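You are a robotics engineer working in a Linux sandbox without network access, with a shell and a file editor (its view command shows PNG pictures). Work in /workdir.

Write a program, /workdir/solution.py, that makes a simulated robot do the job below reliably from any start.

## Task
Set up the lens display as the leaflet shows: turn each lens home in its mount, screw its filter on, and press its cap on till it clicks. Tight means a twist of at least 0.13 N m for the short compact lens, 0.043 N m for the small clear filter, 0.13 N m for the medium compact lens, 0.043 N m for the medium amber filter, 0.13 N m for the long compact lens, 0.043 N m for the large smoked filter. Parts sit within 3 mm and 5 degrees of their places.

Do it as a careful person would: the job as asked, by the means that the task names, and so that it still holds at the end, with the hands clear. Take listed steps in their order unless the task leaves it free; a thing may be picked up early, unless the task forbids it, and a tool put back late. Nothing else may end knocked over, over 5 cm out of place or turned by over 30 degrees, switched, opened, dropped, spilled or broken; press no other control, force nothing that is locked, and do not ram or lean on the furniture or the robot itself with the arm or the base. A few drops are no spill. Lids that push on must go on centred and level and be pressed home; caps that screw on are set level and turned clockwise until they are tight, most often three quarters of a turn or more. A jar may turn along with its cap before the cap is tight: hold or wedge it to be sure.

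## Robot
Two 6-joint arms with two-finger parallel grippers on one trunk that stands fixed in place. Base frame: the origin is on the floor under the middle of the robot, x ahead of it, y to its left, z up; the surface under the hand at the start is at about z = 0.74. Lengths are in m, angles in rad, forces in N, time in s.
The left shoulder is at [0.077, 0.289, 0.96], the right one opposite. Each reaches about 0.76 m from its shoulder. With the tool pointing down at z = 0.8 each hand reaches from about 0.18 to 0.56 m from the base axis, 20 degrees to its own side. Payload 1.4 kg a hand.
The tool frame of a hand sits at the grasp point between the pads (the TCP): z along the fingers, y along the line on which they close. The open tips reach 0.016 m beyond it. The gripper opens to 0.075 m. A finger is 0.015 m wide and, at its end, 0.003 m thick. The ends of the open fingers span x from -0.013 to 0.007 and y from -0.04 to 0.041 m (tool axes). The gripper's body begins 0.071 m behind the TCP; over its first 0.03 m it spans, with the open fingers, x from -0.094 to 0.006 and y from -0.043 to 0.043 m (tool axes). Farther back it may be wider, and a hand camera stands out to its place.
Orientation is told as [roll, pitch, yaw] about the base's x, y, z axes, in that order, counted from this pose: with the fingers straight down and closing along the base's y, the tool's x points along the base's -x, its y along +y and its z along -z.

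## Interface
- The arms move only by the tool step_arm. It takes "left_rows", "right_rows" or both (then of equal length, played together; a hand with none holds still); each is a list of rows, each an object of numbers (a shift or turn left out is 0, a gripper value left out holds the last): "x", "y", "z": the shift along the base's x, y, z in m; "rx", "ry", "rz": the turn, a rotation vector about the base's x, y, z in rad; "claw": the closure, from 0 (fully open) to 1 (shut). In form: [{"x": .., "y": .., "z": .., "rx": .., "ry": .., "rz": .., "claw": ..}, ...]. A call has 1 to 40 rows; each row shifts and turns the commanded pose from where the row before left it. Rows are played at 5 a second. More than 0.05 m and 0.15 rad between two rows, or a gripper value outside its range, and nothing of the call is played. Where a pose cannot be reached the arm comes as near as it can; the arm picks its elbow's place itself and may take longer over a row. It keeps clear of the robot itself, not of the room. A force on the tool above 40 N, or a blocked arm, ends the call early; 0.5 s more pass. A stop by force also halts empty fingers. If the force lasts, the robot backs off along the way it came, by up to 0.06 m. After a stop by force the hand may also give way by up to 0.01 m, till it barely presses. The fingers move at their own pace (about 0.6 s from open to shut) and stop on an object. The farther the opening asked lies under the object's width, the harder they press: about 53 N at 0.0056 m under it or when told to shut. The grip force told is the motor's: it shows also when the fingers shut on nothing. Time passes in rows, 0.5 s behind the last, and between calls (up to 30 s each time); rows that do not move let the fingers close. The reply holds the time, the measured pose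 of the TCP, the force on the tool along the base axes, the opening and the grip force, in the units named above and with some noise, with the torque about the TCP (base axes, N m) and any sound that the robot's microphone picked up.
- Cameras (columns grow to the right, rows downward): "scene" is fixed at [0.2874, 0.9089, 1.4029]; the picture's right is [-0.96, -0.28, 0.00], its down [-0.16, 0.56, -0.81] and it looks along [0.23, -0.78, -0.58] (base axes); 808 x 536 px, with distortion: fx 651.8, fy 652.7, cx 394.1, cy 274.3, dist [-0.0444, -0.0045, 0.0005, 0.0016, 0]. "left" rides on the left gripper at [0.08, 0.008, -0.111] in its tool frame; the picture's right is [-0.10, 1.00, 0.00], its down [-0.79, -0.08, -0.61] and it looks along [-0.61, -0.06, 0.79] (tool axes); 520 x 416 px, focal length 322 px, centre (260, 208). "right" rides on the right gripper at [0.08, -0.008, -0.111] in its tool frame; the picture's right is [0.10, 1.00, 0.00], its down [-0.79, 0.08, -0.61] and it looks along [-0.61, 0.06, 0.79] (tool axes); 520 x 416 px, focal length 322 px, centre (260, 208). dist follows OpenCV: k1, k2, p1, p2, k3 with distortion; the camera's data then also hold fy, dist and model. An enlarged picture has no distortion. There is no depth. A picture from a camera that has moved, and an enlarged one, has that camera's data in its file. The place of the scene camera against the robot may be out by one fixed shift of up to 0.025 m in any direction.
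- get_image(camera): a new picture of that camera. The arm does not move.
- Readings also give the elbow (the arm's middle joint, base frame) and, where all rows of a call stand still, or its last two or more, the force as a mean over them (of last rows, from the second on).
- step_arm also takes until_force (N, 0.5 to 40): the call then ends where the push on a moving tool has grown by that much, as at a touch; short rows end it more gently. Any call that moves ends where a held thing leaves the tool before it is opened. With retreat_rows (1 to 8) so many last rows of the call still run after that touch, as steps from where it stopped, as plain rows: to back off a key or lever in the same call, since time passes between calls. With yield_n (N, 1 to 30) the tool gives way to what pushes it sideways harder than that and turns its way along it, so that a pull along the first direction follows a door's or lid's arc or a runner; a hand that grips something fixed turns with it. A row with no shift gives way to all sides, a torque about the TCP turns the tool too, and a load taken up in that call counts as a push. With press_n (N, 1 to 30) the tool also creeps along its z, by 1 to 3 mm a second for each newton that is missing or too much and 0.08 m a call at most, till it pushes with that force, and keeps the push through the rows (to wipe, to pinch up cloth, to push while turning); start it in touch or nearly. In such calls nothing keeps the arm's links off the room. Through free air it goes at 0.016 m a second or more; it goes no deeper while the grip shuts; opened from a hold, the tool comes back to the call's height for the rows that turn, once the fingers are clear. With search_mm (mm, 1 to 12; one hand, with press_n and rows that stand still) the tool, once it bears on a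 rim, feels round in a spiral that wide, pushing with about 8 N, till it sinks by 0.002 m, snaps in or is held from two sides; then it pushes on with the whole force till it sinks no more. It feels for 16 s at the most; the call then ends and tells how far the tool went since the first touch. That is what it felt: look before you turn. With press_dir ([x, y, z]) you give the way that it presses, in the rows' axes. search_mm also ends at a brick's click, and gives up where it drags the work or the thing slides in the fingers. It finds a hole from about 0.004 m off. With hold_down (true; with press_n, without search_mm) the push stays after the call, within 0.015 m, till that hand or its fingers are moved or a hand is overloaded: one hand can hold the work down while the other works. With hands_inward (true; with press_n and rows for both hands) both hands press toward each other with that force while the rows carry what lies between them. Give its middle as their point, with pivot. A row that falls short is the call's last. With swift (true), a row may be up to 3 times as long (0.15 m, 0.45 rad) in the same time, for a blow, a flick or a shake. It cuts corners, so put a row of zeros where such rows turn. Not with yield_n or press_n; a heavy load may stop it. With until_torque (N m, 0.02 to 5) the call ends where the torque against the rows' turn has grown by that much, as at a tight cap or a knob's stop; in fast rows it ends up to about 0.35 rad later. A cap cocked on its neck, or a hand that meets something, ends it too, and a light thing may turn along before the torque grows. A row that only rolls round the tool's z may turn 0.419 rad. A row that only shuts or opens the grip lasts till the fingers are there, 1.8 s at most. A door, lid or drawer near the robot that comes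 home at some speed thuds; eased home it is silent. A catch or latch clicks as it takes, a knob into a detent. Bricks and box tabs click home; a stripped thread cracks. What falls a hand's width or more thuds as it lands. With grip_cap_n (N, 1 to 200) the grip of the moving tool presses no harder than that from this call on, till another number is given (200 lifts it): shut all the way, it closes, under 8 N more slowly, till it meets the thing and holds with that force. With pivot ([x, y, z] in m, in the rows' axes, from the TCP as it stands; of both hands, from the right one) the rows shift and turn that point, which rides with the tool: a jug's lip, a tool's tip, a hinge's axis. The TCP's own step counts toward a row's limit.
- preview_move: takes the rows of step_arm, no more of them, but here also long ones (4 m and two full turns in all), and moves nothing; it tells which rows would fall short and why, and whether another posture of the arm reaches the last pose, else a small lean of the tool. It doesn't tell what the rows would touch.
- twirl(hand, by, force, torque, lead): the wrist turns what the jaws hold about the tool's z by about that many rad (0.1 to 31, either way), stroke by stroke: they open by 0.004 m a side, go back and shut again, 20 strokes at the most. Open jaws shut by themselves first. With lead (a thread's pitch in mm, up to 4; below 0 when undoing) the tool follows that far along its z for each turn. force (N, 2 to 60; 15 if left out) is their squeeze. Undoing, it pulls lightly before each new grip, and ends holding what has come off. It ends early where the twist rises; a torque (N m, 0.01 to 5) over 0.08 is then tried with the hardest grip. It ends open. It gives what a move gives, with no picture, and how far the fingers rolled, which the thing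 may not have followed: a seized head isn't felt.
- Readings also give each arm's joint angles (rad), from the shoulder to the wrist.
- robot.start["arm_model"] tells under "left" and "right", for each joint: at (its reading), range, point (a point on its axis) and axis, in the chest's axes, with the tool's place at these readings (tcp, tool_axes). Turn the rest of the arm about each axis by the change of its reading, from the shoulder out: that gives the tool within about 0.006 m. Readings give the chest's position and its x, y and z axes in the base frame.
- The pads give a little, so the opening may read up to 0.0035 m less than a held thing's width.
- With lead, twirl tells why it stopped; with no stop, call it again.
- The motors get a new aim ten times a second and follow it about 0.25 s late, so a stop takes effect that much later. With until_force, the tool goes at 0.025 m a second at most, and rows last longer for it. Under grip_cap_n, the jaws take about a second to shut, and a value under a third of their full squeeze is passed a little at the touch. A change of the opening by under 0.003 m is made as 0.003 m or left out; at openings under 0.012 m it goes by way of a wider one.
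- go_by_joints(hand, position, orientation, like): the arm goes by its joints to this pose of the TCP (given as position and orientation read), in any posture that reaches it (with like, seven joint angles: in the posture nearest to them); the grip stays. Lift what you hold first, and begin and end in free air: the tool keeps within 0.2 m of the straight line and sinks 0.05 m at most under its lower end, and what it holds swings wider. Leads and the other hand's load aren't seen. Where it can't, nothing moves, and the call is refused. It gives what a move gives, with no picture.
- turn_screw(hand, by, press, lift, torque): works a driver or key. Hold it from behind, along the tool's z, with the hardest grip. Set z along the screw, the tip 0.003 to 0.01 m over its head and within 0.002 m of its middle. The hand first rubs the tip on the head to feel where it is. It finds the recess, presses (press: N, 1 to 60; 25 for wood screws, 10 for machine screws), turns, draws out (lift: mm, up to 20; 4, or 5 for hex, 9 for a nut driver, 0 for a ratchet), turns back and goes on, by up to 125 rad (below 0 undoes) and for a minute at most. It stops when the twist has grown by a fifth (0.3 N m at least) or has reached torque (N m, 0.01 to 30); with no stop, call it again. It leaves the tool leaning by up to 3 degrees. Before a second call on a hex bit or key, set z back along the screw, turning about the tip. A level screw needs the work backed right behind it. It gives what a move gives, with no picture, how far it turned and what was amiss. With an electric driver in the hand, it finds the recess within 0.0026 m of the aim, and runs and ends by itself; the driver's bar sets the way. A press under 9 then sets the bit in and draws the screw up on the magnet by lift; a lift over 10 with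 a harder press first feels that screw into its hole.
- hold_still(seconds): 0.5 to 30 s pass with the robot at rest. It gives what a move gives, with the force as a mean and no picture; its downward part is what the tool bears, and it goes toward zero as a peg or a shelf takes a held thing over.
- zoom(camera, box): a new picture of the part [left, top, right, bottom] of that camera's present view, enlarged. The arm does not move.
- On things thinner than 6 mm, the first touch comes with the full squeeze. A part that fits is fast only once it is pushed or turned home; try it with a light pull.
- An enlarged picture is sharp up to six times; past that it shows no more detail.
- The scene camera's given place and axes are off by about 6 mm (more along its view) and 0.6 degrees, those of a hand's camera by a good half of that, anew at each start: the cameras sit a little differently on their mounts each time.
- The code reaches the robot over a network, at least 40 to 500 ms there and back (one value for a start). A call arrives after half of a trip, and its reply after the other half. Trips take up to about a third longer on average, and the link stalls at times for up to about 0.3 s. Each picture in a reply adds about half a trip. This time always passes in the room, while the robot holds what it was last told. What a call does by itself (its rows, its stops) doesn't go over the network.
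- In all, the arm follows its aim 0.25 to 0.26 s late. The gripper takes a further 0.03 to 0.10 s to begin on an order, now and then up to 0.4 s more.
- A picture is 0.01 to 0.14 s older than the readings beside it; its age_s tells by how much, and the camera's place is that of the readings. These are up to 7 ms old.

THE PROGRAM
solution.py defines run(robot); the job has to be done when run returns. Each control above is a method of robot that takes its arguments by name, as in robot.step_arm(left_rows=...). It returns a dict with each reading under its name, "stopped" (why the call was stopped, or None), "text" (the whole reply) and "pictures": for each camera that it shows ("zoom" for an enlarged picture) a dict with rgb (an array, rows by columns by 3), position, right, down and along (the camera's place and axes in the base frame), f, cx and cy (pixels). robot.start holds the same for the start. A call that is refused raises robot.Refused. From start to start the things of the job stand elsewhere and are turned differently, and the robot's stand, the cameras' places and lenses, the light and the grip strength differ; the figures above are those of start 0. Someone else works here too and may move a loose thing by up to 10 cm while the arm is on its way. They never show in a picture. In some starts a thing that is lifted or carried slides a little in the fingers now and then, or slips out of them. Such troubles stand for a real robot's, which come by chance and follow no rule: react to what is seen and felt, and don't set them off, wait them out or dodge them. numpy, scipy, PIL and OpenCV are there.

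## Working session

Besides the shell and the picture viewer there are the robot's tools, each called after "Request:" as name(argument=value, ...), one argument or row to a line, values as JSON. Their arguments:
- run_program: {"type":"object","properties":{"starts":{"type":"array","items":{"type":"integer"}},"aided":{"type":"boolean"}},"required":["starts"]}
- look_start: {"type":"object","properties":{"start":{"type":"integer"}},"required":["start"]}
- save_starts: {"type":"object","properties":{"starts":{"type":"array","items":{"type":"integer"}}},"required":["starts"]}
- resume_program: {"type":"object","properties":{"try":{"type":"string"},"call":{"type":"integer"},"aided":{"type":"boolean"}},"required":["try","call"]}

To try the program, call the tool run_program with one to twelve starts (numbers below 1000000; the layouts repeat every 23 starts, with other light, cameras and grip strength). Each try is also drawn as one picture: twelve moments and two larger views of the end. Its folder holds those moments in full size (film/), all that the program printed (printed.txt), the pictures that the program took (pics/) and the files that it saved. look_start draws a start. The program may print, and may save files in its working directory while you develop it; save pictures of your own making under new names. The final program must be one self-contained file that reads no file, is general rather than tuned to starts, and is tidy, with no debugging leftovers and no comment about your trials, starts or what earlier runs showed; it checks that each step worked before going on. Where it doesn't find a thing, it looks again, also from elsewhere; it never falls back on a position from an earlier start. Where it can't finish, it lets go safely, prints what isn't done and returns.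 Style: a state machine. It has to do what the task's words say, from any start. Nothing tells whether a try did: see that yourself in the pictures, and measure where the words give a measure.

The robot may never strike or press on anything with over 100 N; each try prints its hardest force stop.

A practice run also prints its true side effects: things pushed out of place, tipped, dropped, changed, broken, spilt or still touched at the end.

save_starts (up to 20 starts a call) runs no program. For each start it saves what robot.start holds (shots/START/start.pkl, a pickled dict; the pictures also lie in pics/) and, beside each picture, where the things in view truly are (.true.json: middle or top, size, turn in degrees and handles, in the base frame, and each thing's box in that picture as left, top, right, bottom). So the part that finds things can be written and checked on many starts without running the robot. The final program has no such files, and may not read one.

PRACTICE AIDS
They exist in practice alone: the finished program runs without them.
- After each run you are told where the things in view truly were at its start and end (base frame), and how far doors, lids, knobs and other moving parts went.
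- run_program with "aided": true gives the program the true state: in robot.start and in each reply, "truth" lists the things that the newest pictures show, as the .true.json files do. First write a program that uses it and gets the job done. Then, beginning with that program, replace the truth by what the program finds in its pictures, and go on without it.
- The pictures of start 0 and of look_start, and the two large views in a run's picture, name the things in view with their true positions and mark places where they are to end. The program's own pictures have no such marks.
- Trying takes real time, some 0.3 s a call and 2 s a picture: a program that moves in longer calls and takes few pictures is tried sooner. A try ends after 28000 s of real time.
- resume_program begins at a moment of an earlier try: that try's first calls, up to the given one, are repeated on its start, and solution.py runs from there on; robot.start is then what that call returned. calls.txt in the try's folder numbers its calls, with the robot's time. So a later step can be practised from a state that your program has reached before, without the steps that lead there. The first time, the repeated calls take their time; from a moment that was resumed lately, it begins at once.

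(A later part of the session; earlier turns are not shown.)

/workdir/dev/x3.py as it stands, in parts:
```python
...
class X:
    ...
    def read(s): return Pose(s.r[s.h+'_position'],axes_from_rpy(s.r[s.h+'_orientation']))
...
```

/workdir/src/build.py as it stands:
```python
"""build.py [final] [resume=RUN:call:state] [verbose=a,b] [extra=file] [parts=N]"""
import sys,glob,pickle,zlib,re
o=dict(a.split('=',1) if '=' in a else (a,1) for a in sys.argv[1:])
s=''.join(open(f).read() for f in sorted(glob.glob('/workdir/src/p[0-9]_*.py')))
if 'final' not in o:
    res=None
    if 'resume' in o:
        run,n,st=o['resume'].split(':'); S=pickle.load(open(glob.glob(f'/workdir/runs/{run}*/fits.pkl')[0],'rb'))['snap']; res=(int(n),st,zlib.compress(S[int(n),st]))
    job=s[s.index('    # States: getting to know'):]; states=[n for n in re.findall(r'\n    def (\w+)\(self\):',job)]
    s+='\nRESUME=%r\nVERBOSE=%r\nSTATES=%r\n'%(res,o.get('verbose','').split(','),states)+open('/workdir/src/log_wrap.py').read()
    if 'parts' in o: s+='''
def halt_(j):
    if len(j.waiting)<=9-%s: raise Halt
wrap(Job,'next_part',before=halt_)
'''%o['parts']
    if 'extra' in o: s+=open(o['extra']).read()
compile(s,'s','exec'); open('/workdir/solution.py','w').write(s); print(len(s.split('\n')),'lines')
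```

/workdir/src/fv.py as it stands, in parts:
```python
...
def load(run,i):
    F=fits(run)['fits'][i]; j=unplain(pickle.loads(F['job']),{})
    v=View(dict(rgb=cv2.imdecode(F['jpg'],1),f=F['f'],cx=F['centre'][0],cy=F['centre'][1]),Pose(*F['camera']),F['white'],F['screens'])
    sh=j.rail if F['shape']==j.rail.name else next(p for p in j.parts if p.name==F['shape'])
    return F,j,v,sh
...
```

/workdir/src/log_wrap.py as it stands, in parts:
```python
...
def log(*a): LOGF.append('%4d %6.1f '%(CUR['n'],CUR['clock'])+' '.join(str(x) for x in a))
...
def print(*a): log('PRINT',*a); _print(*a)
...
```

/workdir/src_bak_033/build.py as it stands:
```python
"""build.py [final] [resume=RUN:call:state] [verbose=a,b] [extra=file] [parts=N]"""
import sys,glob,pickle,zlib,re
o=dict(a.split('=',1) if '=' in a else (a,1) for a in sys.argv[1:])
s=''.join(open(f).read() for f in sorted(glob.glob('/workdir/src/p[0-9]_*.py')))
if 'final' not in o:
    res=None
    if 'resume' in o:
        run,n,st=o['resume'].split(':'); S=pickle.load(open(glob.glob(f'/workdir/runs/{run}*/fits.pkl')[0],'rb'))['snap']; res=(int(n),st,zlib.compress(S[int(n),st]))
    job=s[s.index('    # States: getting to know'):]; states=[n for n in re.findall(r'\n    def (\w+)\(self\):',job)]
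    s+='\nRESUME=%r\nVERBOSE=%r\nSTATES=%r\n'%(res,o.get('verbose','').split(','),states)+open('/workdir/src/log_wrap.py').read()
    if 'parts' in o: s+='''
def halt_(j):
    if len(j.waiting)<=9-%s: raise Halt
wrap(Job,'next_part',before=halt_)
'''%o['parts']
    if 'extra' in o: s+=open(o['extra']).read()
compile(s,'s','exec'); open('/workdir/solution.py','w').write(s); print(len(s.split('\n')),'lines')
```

```bash
cd /workdir/src; python mock.py 1 > /tmp/mock.txt 2>&1; tail -3 /tmp/mock.txt | cut -c1-200; python t12.py 2>&1 | tail -5 | cut -c1-200; python build.py
```

```text
long lens: it does not come tight
Not done: long lens, smoked filter, large cap
 813  994.9 PRINT Not done: long lens, smoked filter, large cap
18 l36(0.8) l16(0.2) ~55~50~45l-110(6.9)l50(3.9)l36(0.8) 64 11s
19 l36(0.9) l0(0.0) l100(5.0)l50(2.9)l0(0.0) 36 8s
20 l44(2.4) l8(0.0) l-50(3.1)l0(0.0) 31 6s
21 l24(0.7) l44(2.4) ~70~65~60~55l-40(5.4)l4(0.0) 40 6s
22 l24(0.4) l0(0.0) r-50(3.4)l0(0.0) 30 2s
2194 lines
```

Request:
run_program(
  starts=[12,15,23,24,28,29,31,32,33,39,41,43],
  aided=true,
)

```text
start 12: the program ran to its end; ended at 1733 s after 1125 calls; force stops 0; side effects: none; picture: runs/034_start12/film.png
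truly, at the start (base frame, m): lens display rail middle [0.503, 0.071, 0.752], turned -174.0 degrees; short compact lens middle [0.355, 0.189, 0.76], turned 10.0 degrees; small clear filter middle [0.437, -0.283, 0.759], turned -103.0 degrees; small pinch cap middle [0.489, -0.183, 0.759], turned -98.0 degrees; medium compact lens middle [0.7, 0.376, 0.767], turned 97.0 degrees; medium amber filter middle [0.391, -0.129, 0.759], turned -83.0 degrees; medium pinch cap middle [0.512, -0.26, 0.759], turned -84.0 degrees; long compact lens middle [0.588, 0.268, 0.769], turned 115.0 degrees; large smoked filter middle [0.414, -0.206, 0.759], turned -63.0 degrees; large pinch cap middle [0.465, -0.107, 0.759], turned -70.0 degrees; lens holder middle [0.535, 0.42, 0.747], turned -122.0 degrees; filter board middle [0.451, -0.195, 0.747], turned -73.0 degrees
truly, at the end (base frame, m): lens display rail middle [0.503, 0.071, 0.752], turned -174.0 degrees; short compact lens middle [0.595, 0.071, 0.778], turned 9.0 degrees; small clear filter middle [0.595, 0.071, 0.801], turned -34.0 degrees; small pinch cap middle [0.595, 0.071, 0.808], turned -68.0 degrees; medium compact lens middle [0.504, 0.062, 0.785], turned 6.0 degrees; medium amber filter middle [0.504, 0.062, 0.815], turned -63.0 degrees; medium pinch cap middle [0.504, 0.062, 0.822], turned -55.0 degrees; long compact lens middle [0.412, 0.052, 0.797], turned -41.0 degrees; large smoked filter middle [0.412, 0.052, 0.839], turned -33.0 degrees; large pinch cap middle [0.412, 0.052, 0.846], turned -50.0 degrees; lens holder middle [0.535, 0.42, 0.747], turned -122.0 degrees; filter board middle [0.451, -0.195, 0.747], turned -73.0 degrees
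long lens: it is not between the fingers
The lens display is set up.

start 15: the program ran to its end; ended at 1965 s after 1171 calls; force stops 0; side effects: none; picture: runs/034_start15/film.png
truly, at the start (base frame, m): lens display rail middle [0.482, 0.132, 0.752], turned -63.0 degrees; short compact lens middle [0.69, 0.419, 0.76], turned 23.0 degrees; small clear filter middle [0.491, -0.263, 0.759], turned -107.0 degrees; small pinch cap middle [0.549, -0.167, 0.759], turned -102.0 degrees; medium compact lens middle [0.601, 0.347, 0.767], turned 95.0 degrees; medium amber filter middle [0.454, -0.108, 0.759], turned -87.0 degrees; medium pinch cap middle [0.567, -0.245, 0.759], turned -88.0 degrees; long compact lens middle [0.681, 0.513, 0.769], turned -92.0 degrees; large smoked filter middle [0.473, -0.185, 0.759], turned -67.0 degrees; large pinch cap middle [0.53, -0.09, 0.759], turned -74.0 degrees; lens holder middle [0.535, 0.42, 0.747], turned -122.0 degrees; filter board middle [0.511, -0.176, 0.747], turned -77.0 degrees
truly, at the end (base frame, m): lens display rail middle [0.482, 0.132, 0.752], turned -63.0 degrees; short compact lens middle [0.449, 0.218, 0.778], turned -73.0 degrees; small clear filter middle [0.449, 0.218, 0.801], turned -20.0 degrees; small pinch cap middle [0.449, 0.218, 0.808], turned -52.0 degrees; medium compact lens middle [0.49, 0.136, 0.785], turned 12.0 degrees; medium amber filter middle [0.49, 0.136, 0.815], turned -57.0 degrees; medium pinch cap middle [0.49, 0.136, 0.822], turned -29.0 degrees; long compact lens middle [0.531, 0.054, 0.797], turned 68.0 degrees; large smoked filter middle [0.531, 0.054, 0.839], turned -61.0 degrees; large pinch cap middle [0.531, 0.054, 0.846], turned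 -63.0 degrees; lens holder middle [0.537, 0.423, 0.747], turned -122.0 degrees
short lens: the left arm was stopped on its way (stopped in row 1 (left hand): the held thing left the tool; the commanded pose is now the measured one)
long lens: the hand does not get to its place
medium cap: it is not in the fingers
The lens display is set up.

start 23: the program ran to its end; ended at 1461 s after 984 calls; force stops 0; side effects: none; picture: runs/034_start23/film.png
truly, at the start (base frame, m): lens display rail middle [0.382, 0.076, 0.752], turned 2.0 degrees; short compact lens middle [0.513, 0.229, 0.76], turned 151.0 degrees; small clear filter middle [0.485, -0.248, 0.759], turned -85.0 degrees; small pinch cap middle [0.503, -0.138, 0.759], turned -80.0 degrees; medium compact lens middle [0.601, 0.127, 0.767], turned -83.0 degrees; medium amber filter middle [0.393, -0.117, 0.759], turned -65.0 degrees; medium pinch cap middle [0.549, -0.203, 0.759], turned -66.0 degrees; long compact lens middle [0.75, 0.514, 0.769], turned -56.0 degrees; large smoked filter middle [0.439, -0.182, 0.759], turned -45.0 degrees; large pinch cap middle [0.457, -0.072, 0.759], turned -52.0 degrees; filter board middle [0.471, -0.16, 0.747], turned -55.0 degrees
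truly, at the end (base frame, m): lens display rail middle [0.382, 0.076, 0.752], turned 2.0 degrees; short compact lens middle [0.29, 0.082, 0.778], turned 50.0 degrees; small clear filter middle [0.29, 0.082, 0.801], turned -35.0 degrees; small pinch cap middle [0.29, 0.082, 0.808], turned -39.0 degrees; medium compact lens middle [0.381, 0.085, 0.785], turned -166.0 degrees; medium amber filter middle [0.381, 0.085, 0.815], turned -45.0 degrees; medium pinch cap middle [0.381, 0.085, 0.822], turned -27.0 degrees; long compact lens middle [0.473, 0.089, 0.797], turned -28.0 degrees; large smoked filter middle [0.473, 0.089, 0.839], turned -25.0 degrees; large pinch cap middle [0.473, 0.089, 0.846], turned -42.0 degrees; lens holder middle [0.535, 0.42, 0.747], turned -122.0 degrees
The lens display is set up.

start 24: the program ran to its end; ended at 2069 s after 1221 calls; force stops 0; side effects: none; picture: runs/034_start24/film.png
truly, at the start (base frame, m): lens display rail middle [0.567, 0.031, 0.752], turned 125.0 degrees; short compact lens middle [0.402, 0.322, 0.76], turned 156.0 degrees; small clear filter middle [0.487, -0.404, 0.759], turned -102.0 degrees; small pinch cap middle [0.538, -0.304, 0.759], turned -97.0 degrees; medium compact lens middle [0.688, 0.483, 0.767], turned 142.0 degrees; medium amber filter middle [0.439, -0.251, 0.759], turned -82.0 degrees; long compact lens middle [0.641, 0.272, 0.769], turned -130.0 degrees; large smoked filter middle [0.463, -0.327, 0.759], turned -62.0 degrees; large pinch cap middle [0.513, -0.228, 0.759], turned -69.0 degrees; filter board middle [0.5, -0.316, 0.747], turned -72.0 degrees; lens holder middle [0.591, 0.331, 0.747], turned -133.0 degrees
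truly, at the end (base frame, m): lens display rail middle [0.566, 0.03, 0.752], turned 125.0 degrees; small pinch cap middle [0.611, -0.05, 0.808], turned -78.0 degrees; medium compact lens middle [0.558, 0.025, 0.785], turned 167.0 degrees; medium amber filter middle [0.558, 0.025, 0.815], turned -43.0 degrees; medium pinch cap middle [0.558, 0.025, 0.822], turned -44.0 degrees; long compact lens middle [0.505, 0.1, 0.797], turned -178.0 degrees; large smoked filter middle [0.505, 0.1, 0.839], turned -12.0 degrees; large pinch cap middle [0.505, 0.1, 0.846], turned -40.0 degrees; filter board middle [0.5, -0.316, 0.747], turned -72.0 degrees
The lens display is set up.

start 28: the program ran to its end; ended at 1451 s after 897 calls; force stops 0; side effects: none; picture: runs/034_start28/film.png
truly, at the start (base frame, m): lens display rail middle [0.357, 0.151, 0.752], turned 19.0 degrees; short compact lens middle [0.439, 0.396, 0.76], turned -125.0 degrees; small clear filter middle [0.445, -0.238, 0.759], turned -82.0 degrees; small pinch cap middle [0.456, -0.127, 0.759], turned -77.0 degrees; medium compact lens middle [0.626, 0.171, 0.767], turned 123.0 degrees; medium amber filter middle [0.346, -0.113, 0.759], turned -62.0 degrees; medium pinch cap middle [0.506, -0.19, 0.759], turned -63.0 degrees; long compact lens middle [0.674, 0.571, 0.769], turned -90.0 degrees; large smoked filter middle [0.395, -0.176, 0.759], turned -42.0 degrees; large pinch cap middle [0.407, -0.064, 0.759], turned -49.0 degrees; filter board middle [0.426, -0.151, 0.747], turned -52.0 degrees; lens holder middle [0.535, 0.42, 0.747], turned -122.0 degrees
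truly, at the end (base frame, m): lens display rail middle [0.357, 0.151, 0.752], turned 19.0 degrees; short compact lens middle [0.267, 0.129, 0.778], turned 114.0 degrees; small clear filter middle [0.267, 0.129, 0.801], turned -31.0 degrees; small pinch cap middle [0.267, 0.129, 0.808], turned -37.0 degrees; medium compact lens middle [0.354, 0.159, 0.785], turned 92.0 degrees; medium amber filter middle [0.354, 0.159, 0.815], turned -31.0 degrees; medium pinch cap middle [0.354, 0.159, 0.822], turned -13.0 degrees; long compact lens middle [0.441, 0.19, 0.797], turned 68.0 degrees; large smoked filter middle [0.441, 0.19, 0.839], turned -1.0 degrees; large pinch cap middle [0.441, 0.19, 0.846], turned -19.0 degrees; lens holder middle [0.535, 0.42, 0.747], turned -122.0 degrees; filter board middle [0.426, -0.151, 0.747], turned -52.0 degrees
The lens display is set up.

start 29: the program ran to its end; ended at 1588 s after 1004 calls; force stops 0; side effects: none; picture: runs/034_start29/film.png
truly, at the start (base frame, m): lens display rail middle [0.512, 0.142, 0.752], turned 14.0 degrees; short compact lens middle [0.59, 0.528, 0.765], turned 78.0 degrees; small clear filter middle [0.472, -0.279, 0.759], turned -63.0 degrees; small pinch cap middle [0.447, -0.171, 0.759], turned -58.0 degrees; medium compact lens middle [0.626, 0.37, 0.767], turned 105.0 degrees; medium amber filter middle [0.337, -0.193, 0.759], turned -43.0 degrees; medium pinch cap middle [0.514, -0.214, 0.759], turned -44.0 degrees; long compact lens middle [0.388, 0.295, 0.769], turned 32.0 degrees; large smoked filter middle [0.405, -0.236, 0.759], turned -23.0 degrees; large pinch cap middle [0.379, -0.127, 0.759], turned -30.0 degrees; lens holder middle [0.517, 0.434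, 0.747], turned -104.0 degrees; filter board middle [0.426, -0.203, 0.747], turned -33.0 degrees
truly, at the end (base frame, m): lens display rail middle [0.512, 0.142, 0.752], turned 14.0 degrees; short compact lens middle [0.421, 0.129, 0.778], turned -3.0 degrees; small clear filter middle [0.421, 0.129, 0.801], turned -13.0 degrees; small pinch cap middle [0.421, 0.129, 0.808], turned -28.0 degrees; medium compact lens middle [0.51, 0.151, 0.785], turned 14.0 degrees; medium amber filter middle [0.51, 0.151, 0.815], turned 7.0 degrees; medium pinch cap middle [0.51, 0.151, 0.822], turned 6.0 degrees; long compact lens middle [0.599, 0.173, 0.797], turned -82.0 degrees; large smoked filter middle [0.599, 0.173, 0.839], turned 35.0 degrees; large pinch cap middle [0.599, 0.173, 0.846], turned 10.0 degrees; lens holder middle [0.517, 0.434, 0.747], turned -104.0 degrees; filter board middle [0.426, -0.203, 0.747], turned -33.0 degrees
smoked filter: no arm can take it where it is
medium cap: no arm can take it where it is
The lens display is set up.

start 31: the program ran to its end; ended at 1754 s after 1166 calls; force stops 0; side effects: none; picture: runs/034_start31/film.png
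truly, at the start (base frame, m): lens display rail middle [0.474, 0.027, 0.752], turned -172.0 degrees; short compact lens middle [0.691, 0.035, 0.76], turned -12.0 degrees; small clear filter middle [0.463, -0.388, 0.759], turned -109.0 degrees; small pinch cap middle [0.524, -0.294, 0.759], turned -104.0 degrees; medium compact lens middle [0.566, 0.386, 0.767], turned -86.0 degrees; medium amber filter middle [0.432, -0.231, 0.759], turned -89.0 degrees; medium pinch cap middle [0.539, -0.373, 0.759], turned -90.0 degrees; long compact lens middle [0.644, 0.165, 0.769], turned 12.0 degrees; large smoked filter middle [0.448, -0.309, 0.759], turned -69.0 degrees; large pinch cap middle [0.509, -0.216, 0.759], turned -76.0 degrees; lens holder middle [0.585, 0.27, 0.747], turned -122.0 degrees; filter board middle [0.486, -0.302, 0.747], turned -79.0 degrees
truly, at the end (base frame, m): lens display rail middle [0.474, 0.027, 0.752], turned -172.0 degrees; short compact lens middle [0.649, 0.069, 0.765], turned -172.0 degrees; small clear filter middle [0.463, -0.388, 0.759], turned -109.0 degrees; small pinch cap middle [0.524, -0.294, 0.759], turned -104.0 degrees; medium compact lens middle [0.476, 0.018, 0.785], turned 160.0 degrees; medium amber filter middle [0.476, 0.018, 0.815], turned -59.0 degrees; medium pinch cap middle [0.476, 0.018, 0.822], turned -40.0 degrees; long compact lens middle [0.384, 0.005, 0.797], turned -39.0 degrees; large smoked filter middle [0.384, 0.005, 0.839], turned -19.0 degrees; large pinch cap middle [0.384, 0.005, 0.846], turned -46.0 degrees; filter board middle [0.486, -0.302, 0.747], turned -79.0 degrees
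short lens: it is not in the fingers
short lens: it is not between the fingers
short lens: it gets no nearer to its seat
Not done: short lens, clear filter, small cap

start 32: the program ran to its end; ended at 1559 s after 1115 calls; force stops 0; side effects: none; picture: runs/034_start32/film.png
truly, at the start (base frame, m): lens display rail middle [0.512, 0.101, 0.752], turned -17.0 degrees; short compact lens middle [0.476, 0.41, 0.764], turned -101.0 degrees; small clear filter middle [0.5, -0.309, 0.759], turned -64.0 degrees; small pinch cap middle [0.477, -0.2, 0.759], turned -59.0 degrees; medium compact lens middle [0.66, 0.303, 0.767], turned -149.0 degrees; medium amber filter middle [0.367, -0.219, 0.759], turned -44.0 degrees; medium pinch cap middle [0.543, -0.244, 0.759], turned -45.0 degrees; long compact lens middle [0.673, 0.437, 0.769], turned -52.0 degrees; large smoked filter middle [0.433, -0.264, 0.759], turned -24.0 degrees; large pinch cap middle [0.411, -0.155, 0.759], turned -31.0 degrees; filter board middle [0.455, -0.232, 0.747], turned -34.0 degrees; lens holder middle [0.516, 0.375, 0.747], turned -112.0 degrees
truly, at the end (base frame, m): lens display rail middle [0.512, 0.101, 0.752], turned -17.0 degrees; short compact lens middle [0.426, 0.137, 0.778], turned 158.0 degrees; small clear filter middle [0.426, 0.137, 0.801], turned -14.0 degrees; small pinch cap middle [0.426, 0.137, 0.808], turned -18.0 degrees; medium compact lens middle [0.514, 0.11, 0.785], turned 120.0 degrees; medium amber filter middle [0.514, 0.11, 0.815], turned -4.0 degrees; medium pinch cap middle [0.514, 0.11, 0.822], turned -15.0 degrees; long compact lens middle [0.602, 0.083, 0.797], turned -7.0 degrees; large smoked filter middle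 [0.602, 0.083, 0.839], turned 16.0 degrees; large pinch cap middle [0.602, 0.083, 0.846], turned -1.0 degrees; lens holder middle [0.516, 0.375, 0.747], turned -112.0 degrees; filter board middle [0.455, -0.232, 0.747], turned -34.0 degrees
The lens display is set up.

start 33: the program ran to its end; ended at 1531 s after 1145 calls; force stops 0; side effects: none; picture: runs/034_start33/film.png
truly, at the start (base frame, m): lens display rail middle [0.518, 0.132, 0.752], turned 155.0 degrees; short compact lens middle [0.436, 0.516, 0.76], turned -112.0 degrees; small clear filter middle [0.516, -0.228, 0.759], turned -84.0 degrees; small pinch cap middle [0.533, -0.118, 0.759], turned -79.0 degrees; medium compact lens middle [0.666, 0.304, 0.767], turned 121.0 degrees; medium amber filter middle [0.423, -0.098, 0.759], turned -64.0 degrees; medium pinch cap middle [0.58, -0.183, 0.759], turned -65.0 degrees; long compact lens middle [0.546, 0.307, 0.769], turned 50.0 degrees; large smoked filter middle [0.47, -0.163, 0.759], turned -44.0 degrees; large pinch cap middle [0.486, -0.053, 0.759], turned -51.0 degrees; filter board middle [0.501, -0.141, 0.747], turned -54.0 degrees; lens holder middle [0.535, 0.42, 0.747], turned -122.0 degrees
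truly, at the end (base frame, m): lens display rail middle [0.518, 0.132, 0.752], turned 155.0 degrees; short compact lens middle [0.598, 0.085, 0.778], turned 137.0 degrees; small clear filter middle [0.598, 0.085, 0.801], turned -30.0 degrees; small pinch cap middle [0.598, 0.085, 0.808], turned -31.0 degrees; medium compact lens middle [0.514, 0.124, 0.785], turned 0.0 degrees; medium amber filter middle [0.514, 0.124, 0.815], turned -34.0 degrees; medium pinch cap middle [0.514, 0.124, 0.822], turned -36.0 degrees; long compact lens middle [0.431, 0.162, 0.797], turned -11.0 degrees; large smoked filter middle [0.431, 0.162, 0.839], turned -15.0 degrees; large pinch cap middle [0.431, 0.162, 0.846], turned -31.0 degrees; lens holder middle [0.535, 0.42, 0.747], turned -122.0 degrees
The lens display is set up.

start 39: the program ran to its end; ended at 1595 s after 1044 calls; force stops 0; side effects: none; picture: runs/034_start39/film.png
truly, at the start (base frame, m): lens display rail middle [0.474, 0.047, 0.752], turned -10.0 degrees; short compact lens middle [0.575, 0.272, 0.76], turned 24.0 degrees; small clear filter middle [0.47, -0.28, 0.759], turned -111.0 degrees; small pinch cap middle [0.534, -0.189, 0.759], turned -106.0 degrees; medium compact lens middle [0.351, 0.242, 0.767], turned -63.0 degrees; medium amber filter middle [0.445, -0.122, 0.759], turned -91.0 degrees; medium pinch cap middle [0.547, -0.268, 0.759], turned -92.0 degrees; long compact lens middle [0.656, 0.465, 0.769], turned 38.0 degrees; large smoked filter middle [0.457, -0.201, 0.759], turned -71.0 degrees; large pinch cap middle [0.522, -0.11, 0.759], turned -78.0 degrees; filter board middle [0.496, -0.195, 0.747], turned -81.0 degrees
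truly, at the end (base frame, m): lens display rail middle [0.474, 0.047, 0.752], turned -10.0 degrees; short compact lens middle [0.385, 0.072, 0.778], turned -77.0 degrees; small clear filter middle [0.385, 0.072, 0.801], turned -69.0 degrees; small pinch cap middle [0.385, 0.072, 0.808], turned -76.0 degrees; medium compact lens middle [0.476, 0.056, 0.785], turned -144.0 degrees; medium amber filter middle [0.476, 0.056, 0.815], turned -81.0 degrees; medium pinch cap middle [0.476, 0.056, 0.822], turned -61.0 degrees; long compact lens middle [0.566, 0.04, 0.797], turned -6.0 degrees; large smoked filter middle [0.566, 0.04, 0.839], turned -121.0 degrees; large pinch cap middle [0.566, 0.04, 0.846], turned -68.0 degrees; lens holder middle [0.535, 0.42, 0.747], turned -122.0 degrees
The lens display is set up.

start 41: the program ran to its end; ended at 1508 s after 1115 calls; force stops 0; side effects: none; picture: runs/034_start41/film.png
truly, at the start (base frame, m): lens display rail middle [0.511, 0.025, 0.752], turned 4.0 degrees; short compact lens middle [0.653, 0.187, 0.76], turned 57.0 degrees; small clear filter middle [0.467, -0.32, 0.759], turned -97.0 degrees; small pinch cap middle [0.507, -0.215, 0.759], turned -92.0 degrees; medium compact lens middle [0.37, 0.203, 0.767], turned 53.0 degrees; medium amber filter middle [0.404, -0.172, 0.759], turned -77.0 degrees; medium pinch cap middle [0.539, -0.289, 0.759], turned -78.0 degrees; long compact lens middle [0.737, 0.265, 0.769], turned 91.0 degrees; large smoked filter middle [0.435, -0.246, 0.759], turned -57.0 degrees; large pinch cap middle [0.476, -0.142, 0.759], turned -64.0 degrees; lens holder middle [0.535, 0.37, 0.747], turned -122.0 degrees; filter board middle [0.471, -0.231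, 0.747], turned -67.0 degrees
truly, at the end (base frame, m): lens display rail middle [0.511, 0.025, 0.752], turned 4.0 degrees; short compact lens middle [0.418, 0.027, 0.778], turned -37.0 degrees; small clear filter middle [0.418, 0.027, 0.801], turned -47.0 degrees; small pinch cap middle [0.418, 0.027, 0.808], turned -62.0 degrees; medium compact lens middle [0.51, 0.034, 0.785], turned -18.0 degrees; medium amber filter middle [0.51, 0.034, 0.815], turned -57.0 degrees; medium pinch cap middle [0.51, 0.034, 0.822], turned -48.0 degrees; long compact lens middle [0.602, 0.041, 0.797], turned 6.0 degrees; large smoked filter middle [0.602, 0.041, 0.839], turned 14.0 degrees; large pinch cap middle [0.602, 0.041, 0.846], turned -53.0 degrees; lens holder middle [0.535, 0.37, 0.747], turned -122.0 degrees; filter board middle [0.471, -0.231, 0.747], turned -67.0 degrees
long lens: no arm can take it where it is
The lens display is set up.

start 43: the program ran to its end; ended at 1259 s after 879 calls; force stops 0; side effects: none; picture: runs/034_start43/film.png
truly, at the start (base frame, m): lens display rail middle [0.476, 0.074, 0.752], turned 95.0 degrees; short compact lens middle [0.71, 0.402, 0.76], turned 156.0 degrees; small clear filter middle [0.508, -0.365, 0.759], turned -84.0 degrees; small pinch cap middle [0.524, -0.255, 0.759], turned -79.0 degrees; medium compact lens middle [0.343, 0.279, 0.767], turned -165.0 degrees; medium amber filter middle [0.414, -0.236, 0.759], turned -64.0 degrees; medium pinch cap middle [0.571, -0.319, 0.759], turned -65.0 degrees; long compact lens middle [0.393, 0.488, 0.769], turned 87.0 degrees; large smoked filter middle [0.461, -0.301, 0.759], turned -44.0 degrees; large pinch cap middle [0.477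, -0.19, 0.759], turned -51.0 degrees; filter board middle [0.492, -0.278, 0.747], turned -54.0 degrees
truly, at the end (base frame, m): lens display rail middle [0.476, 0.073, 0.752], turned 94.0 degrees; short compact lens middle [0.474, -0.019, 0.778], turned 45.0 degrees; medium compact lens middle [0.467, 0.073, 0.785], turned 101.0 degrees; medium amber filter middle [0.467, 0.073, 0.815], turned -33.0 degrees; medium pinch cap middle [0.467, 0.073, 0.822], turned -24.0 degrees; large smoked filter middle [0.461, -0.301, 0.759], turned -44.0 degrees; lens holder middle [0.535, 0.37, 0.747], turned -122.0 degrees; filter board middle [0.492, -0.278, 0.747], turned -54.0 degrees
long lens: the left arm was stopped on its way (stopped in row 22 (left hand): the held thing left the tool; the commanded pose is now the measured one)
long lens: it is not to be seen
long lens: it is not to be seen
long lens: it is not to be seen
long lens: it is not to be seen
long lens: it is not to be seen
Not done: long lens, smoked filter, large cap
```

```bash
cd /workdir/src; python sm.py 34 31,43 lens | cut -c1-400; grep -n "==\|PRINT\|move \|!" ../runs/034_start43/log.txt | grep -A32 "find long lens" | head -40 | cut -c1-170
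```

```text
31 short lens 80-522 fP<LEFT>!fP!fRRRRfRRRRRRRRRRRRRRRRRRRRRfRRR!
31 medium lens 522-645 fPIwIT 80 [70, 10]
31 long lens 645-747 fPDPIT 80 [70, 10]
43 short lens 80-158 fPIT 90 [80, 10]
43 medium lens 158-233 fPIT 85 [70, 15]
43 long lens 233-482 fP<LEFT><LEFT>!f!f!f!f!f!
76: 233  340.8 == find long lens left [391.9 497.7 764.5] true [393.0 488.0 769.0] tilt 90 yaw 87.0
78: 237  347.1 == plan long lens left [389.1 495.2 768.1] true [393.0 488.0 769.0] tilt 90 yaw 87.0
79: 237  347.1    move left lean -50 cost 3.4 [320.0 180.0 818.0][0. 0. 1.] spots 52
80: 237  347.1 == pick long lens left [389.1 495.2 768.1] true [393.0 488.0 769.0] tilt 90 yaw 87.0
86: 250  367.4 == carry long lens left [386.6 496.3 770.7] true [389.0 486.0 812.0] tilt 90 yaw 2.0
87: 251  372.3       ! stopped in row 22 (left hand): the held thing left the tool; the commanded pose is now the measured one []
88: 251  372.3 PRINT long lens: the left arm was stopped on its way (stopped in row 22 (left hand): the held thing left the tool; the commanded pose is now the measured o
89: 251  372.3 == recover long lens left [384.4 495.1 815.1] true [272.0 426.0 769.0] tilt 90 yaw 138.0
90: 254  376.1 == find long lens left [345.7 318.2 838.3] true [150.0 535.0 769.0] tilt 90 yaw 138.0
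103: 303  438.4 PRINT long lens: it is not to be seen
104: 303  438.4 == recover long lens right nowhere true [150.0 535.0 769.0] tilt 90 yaw 138.0
105: 306  442.0 == find long lens right nowhere true [150.0 535.0 769.0] tilt 90 yaw 138.0
116: 347  494.1 PRINT long lens: it is not to be seen
117: 347  494.1 == recover long lens left nowhere true [150.0 535.0 769.0] tilt 90 yaw 138.0
118: 350  497.7 == find long lens left nowhere true [150.0 535.0 769.0] tilt 90 yaw 138.0
129: 391  550.1 PRINT long lens: it is not to be seen
130: 391  550.1 == recover long lens right nowhere true [150.0 535.0 769.0] tilt 90 yaw 138.0
131: 394  553.7 == find long lens right nowhere true [150.0 535.0 769.0] tilt 90 yaw 138.0
142: 435  605.9 PRINT long lens: it is not to be seen
143: 435  605.9 == recover long lens left nowhere true [150.0 535.0 769.0] tilt 90 yaw 138.0
144: 438  609.5 == find long lens left nowhere true [150.0 535.0 769.0] tilt 90 yaw 138.0
155: 479  661.4 PRINT long lens: it is not to be seen
156: 479  661.4 == recover long lens right nowhere true [150.0 535.0 769.0] tilt 90 yaw 138.0
157: 482  665.1 == next_part long lens right nowhere true [150.0 535.0 769.0] tilt 90 yaw 138.0
158: 482  665.1 == plan clear filter right [502.9 -365.6 751.2] true [508.0 -365.0 759.0] tilt 0 yaw -84.0
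159: 482  665.1    move right lean 10 cost 0.2 seat spots 52
160: 482  665.1 == pick clear filter right [502.9 -365.6 751.2] true [508.0 -365.0 759.0] tilt 0 yaw -84.0
166: 495  682.9 == insert clear filter right [501.6 -364.0 753.9] true [503.0 -365.0 803.0] tilt 1 yaw -84.0
174: 529  718.4 == tighten clear filter right [472.4 -16.1 801.6] true [474.0 -19.0 802.0] tilt 0 yaw -34.0
179: 542  737.5       ! stopped in row 6 (right hand): the torque grew by the amount asked; the commanded pose is now the measured one []
180: 544  739.7       ! stopped in row 3 (right hand): the torque grew by the amount asked; the commanded pose is now the measured one []
181: 546  741.9       ! stopped in row 2 (right hand): the torque grew by the amount asked; the commanded pose is now the measured one []
182: 548  744.3       ! stopped in row 3 (right hand): the torque grew by the amount asked; the commanded pose is now the measured one []
183: 550  746.7       ! stopped in row 3 (right hand): the torque grew by the amount asked; the commanded pose is now the measured one []
184: 552  749.1       ! stopped in row 3 (right hand): the torque grew by the amount asked; the commanded pose is now the measured one []
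185: 554  752.1       ! stopped in row 5 (right hand): the torque grew by the amount asked; the commanded pose is now the measured one []
186: 556  754.8       ! stopped in row 3 (right hand): the torque grew by the amount asked; the commanded pose is now the measured one []
203: 638  896.5       ! stopped in row 3 (right hand): the torque grew by the amount asked; the commanded pose is now the measured one []
207: 658  917.5       ! stopped in row 2 (right hand): the torque grew by the amount asked; the commanded pose is now the measured one []
209: 662  922.2 == next_part clear filter right [470.3 -11.5 799.3] true [474.0 -19.0 801.0] tilt 0 yaw -34.0
```

View /workdir/runs/034_start43/film.png

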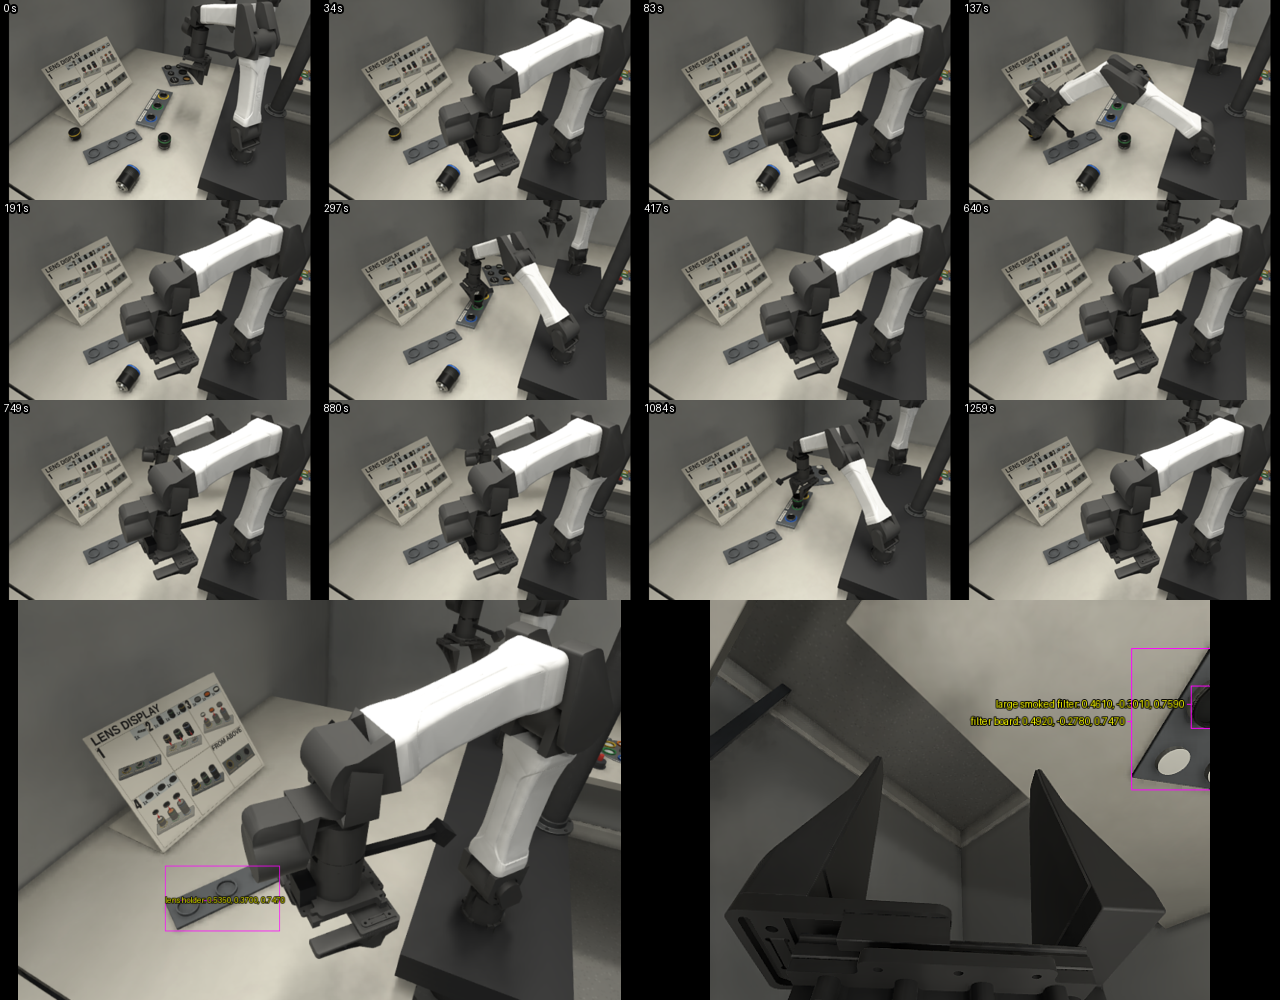

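```bash
cd /workdir/runs/034_start43; ls pics | sed -n 1,200p | tr '\n' ' ' | cut -c1-1500; sed -n 86,104p log.txt | cut -c1-150; sed -n 250,305p calls.txt | grep -n "zoom\|get_image" | cut -c1-150
```

```text
000_left.json 000_left.png 000_right.json 000_right.png 000_scene.json 000_scene.png 010_left.json 010_left.png 011_zoom.json 011_zoom.png 016_left.json 016_left.png 017_zoom.json 017_zoom.png 021_left.json 021_left.png 026_left.json 026_left.png 031_left.json 031_left.png 039_right.json 039_right.png 040_zoom.json 040_zoom.png 045_right.json 045_right.png 046_zoom.json 046_zoom.png 050_right.json 050_right.png 055_right.json 055_right.png 060_right.json 060_right.png 065_right.json 065_right.png 070_right.json 070_right.png 075_right.json 075_right.png 083_left.json 083_left.png 088_left.json 088_left.png 093_left.json 093_left.png 098_left.json 098_left.png 103_zoom.json 103_zoom.png 108_zoom.json 108_zoom.png 114_zoom.json 114_zoom.png 126_zoom.json 126_zoom.png 130_zoom.json 130_zoom.png 133_zoom.json 133_zoom.png 158_zoom.json 158_zoom.png 161_zoom.json 161_zoom.png 195_zoom.json 195_zoom.png 199_zoom.json 199_zoom.png 204_zoom.json 204_zoom.png 212_zoom.json 212_zoom.png 215_zoom.json 215_zoom.png 218_zoom.json 218_zoom.png 244_zoom.json 244_zoom.png 247_zoom.json 247_zoom.png 273_zoom.json 273_zoom.png 278_zoom.json 278_zoom.png 283_zoom.json 283_zoom.png 296_zoom.json 296_zoom.png 300_zoom.json 300_zoom.png 304_left.json 304_left.png 309_left.json 309_left.png 313_left.json 313_left.png 317_left.json 317_left.png 321_left.json 321_left.png 328_right.json 328_right.png 332_right.json 332_right.png 336_right.json 336_right.png 340_right.json 340_right.png 343_zoom.json 
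 250  367.4 == carry long lens left [386.6 496.3 770.7] true [389.0 486.0 812.0] tilt 90 yaw 2.0
 251  372.3       ! stopped in row 22 (left hand): the held thing left the tool; the commanded pose is now the measured one []
 251  372.3 PRINT long lens: the left arm was stopped on its way (stopped in row 22 (left hand): the held thing left the tool; the commanded pose is n
 251  372.3 == recover long lens left [384.4 495.1 815.1] true [272.0 426.0 769.0] tilt 90 yaw 138.0
 254  376.1 == find long lens left [345.7 318.2 838.3] true [150.0 535.0 769.0] tilt 90 yaw 138.0
 258  381.1     search#19 long lens nowhere true [150.0 535.0 769.0] tilt 90 yaw 138.0
 262  386.1     search#20 long lens nowhere true [150.0 535.0 769.0] tilt 90 yaw 138.0
 266  390.8     search#21 long lens nowhere true [150.0 535.0 769.0] tilt 90 yaw 138.0
 270  396.1     search#22 long lens nowhere true [150.0 535.0 769.0] tilt 90 yaw 138.0
 274  400.6     search#23 long lens nowhere true [150.0 535.0 769.0] tilt 90 yaw 138.0
 278  405.4     search#24 long lens nowhere true [150.0 535.0 769.0] tilt 90 yaw 138.0
 282  410.1     search#25 long lens nowhere true [150.0 535.0 769.0] tilt 90 yaw 138.0
 288  418.6     search#26 long lens nowhere true [150.0 535.0 769.0] tilt 90 yaw 138.0
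 292  423.1     search#27 long lens nowhere true [150.0 535.0 769.0] tilt 90 yaw 138.0
 296  427.7     search#28 long lens nowhere true [150.0 535.0 769.0] tilt 90 yaw 138.0
 300  432.6     search#29 long lens nowhere true [150.0 535.0 769.0] tilt 90 yaw 138.0
 303  438.4     search#30 long lens nowhere true [150.0 535.0 769.0] tilt 90 yaw 138.0
 303  438.4 PRINT long lens: it is not to be seen
 303  438.4 == recover long lens right nowhere true [150.0 535.0 769.0] tilt 90 yaw 138.0
9:258 381.3 s zoom
13:262 386.3 s zoom
17:266 391.0 s get_image
21:270 396.3 s get_image
25:274 400.9 s get_image
29:278 405.6 s get_image
33:282 410.3 s get_image
39:288 418.8 s get_image
43:292 423.4 s get_image
47:296 427.9 s get_image
51:300 432.8 s get_image
54:303 438.6 s zoom
```

```bash
cd /workdir/src; python fv.py 34_43:19,20,21,22,23,24,25,26,30 raw; ls ../runs/034_start43/pics | grep -c true; python - <<'E'
import pickle,glob,json
# slips in all recent runs: where did the part fall and roll
import re
for f in sorted(glob.glob('/workdir/runs/03[0-9]_*/log.txt')):
    L=open(f).read().split('\n')
    for i,l in enumerate(L):
        if 'held thing left' in l and '!' in l or 'not in the fingers' in l:
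            pre=[x for x in L[max(0,i-12):i] if '==' in x][-1]; post=[x for x in L[i:i+12] if '==' in x][:3]
            print(f.split('/')[-2],l[:70].strip()); print('    ',pre[12:130]); [print('    ',p[:130]) for p in post[:2]]
E
```

```text
0Traceback (most recent call last):
  File "<stdin>", line 8, in <module>
IndexError: list index out of range
```

View /workdir/v/a.png

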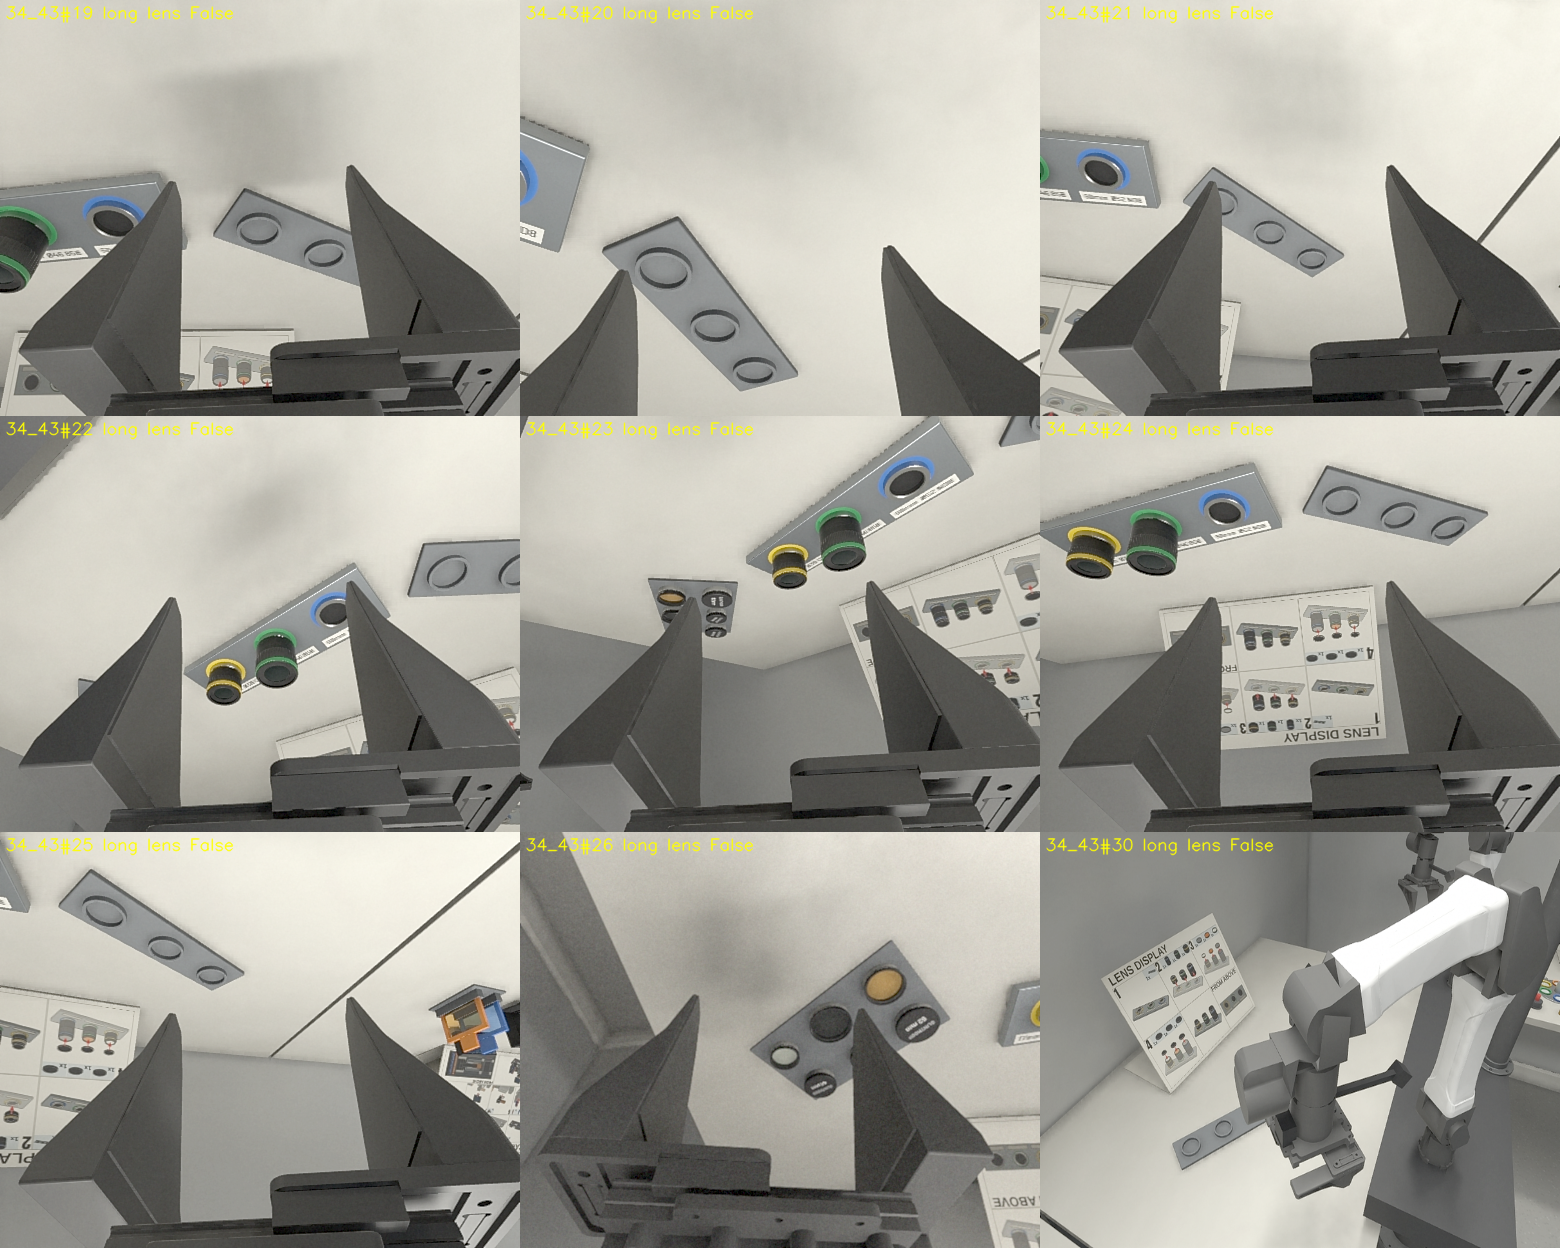

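```bash
cd /workdir/runs/034_start43; ls film; cat printed.txt | tail -5 | cut -c1-200; grep -n "thud\|heard" log.txt | head; python - <<'E'
import cv2,glob,numpy as np,json
f=sorted(glob.glob('film/*'))
a=[cv2.imread(f[i]) for i in (0,6,10)]
s=cv2.imread('pics/000_scene.png'); 
z=cv2.imread('pics/343_zoom.png')
r=lambda x:cv2.resize(x,(760,500))
cv2.imwrite('/workdir/v/a.png',np.vstack([np.hstack([r(s),r(z)]),np.hstack([r(a[1]),r(a[2])])]))
print(json.load(open('pics/000_scene.json')))
E
```

```text
00_0s.png
01_34s.png
02_83s.png
03_137s.png
04_191s.png
05_297s.png
06_417s.png
07_640s.png
08_749s.png
09_880s.png
10_1084s.png
11_1259s.png
long lens: it is not to be seen
long lens: it is not to be seen
long lens: it is not to be seen
long lens: it is not to be seen
Not done: long lens, smoked filter, large cap
287: 829 1196.0       ! None ['heard: snap']
309: 873 1247.2       ! None ['heard: snap']
{'position': [0.1368, 0.8029, 1.4214], 'right': [-0.909, -0.4168, 0.0], 'down': [-0.2636, 0.5749, -0.7746], 'along': [0.3229, -0.7041, -0.6324], 'f': 540.0, 'cx': 394.1, 'cy': 274.3, 'fy': 540.7, 'dist': [-0.0444, -0.0045, 0.0005, 0.0016, 0], 'model': 'radial', 'age_s': 0.097}
```

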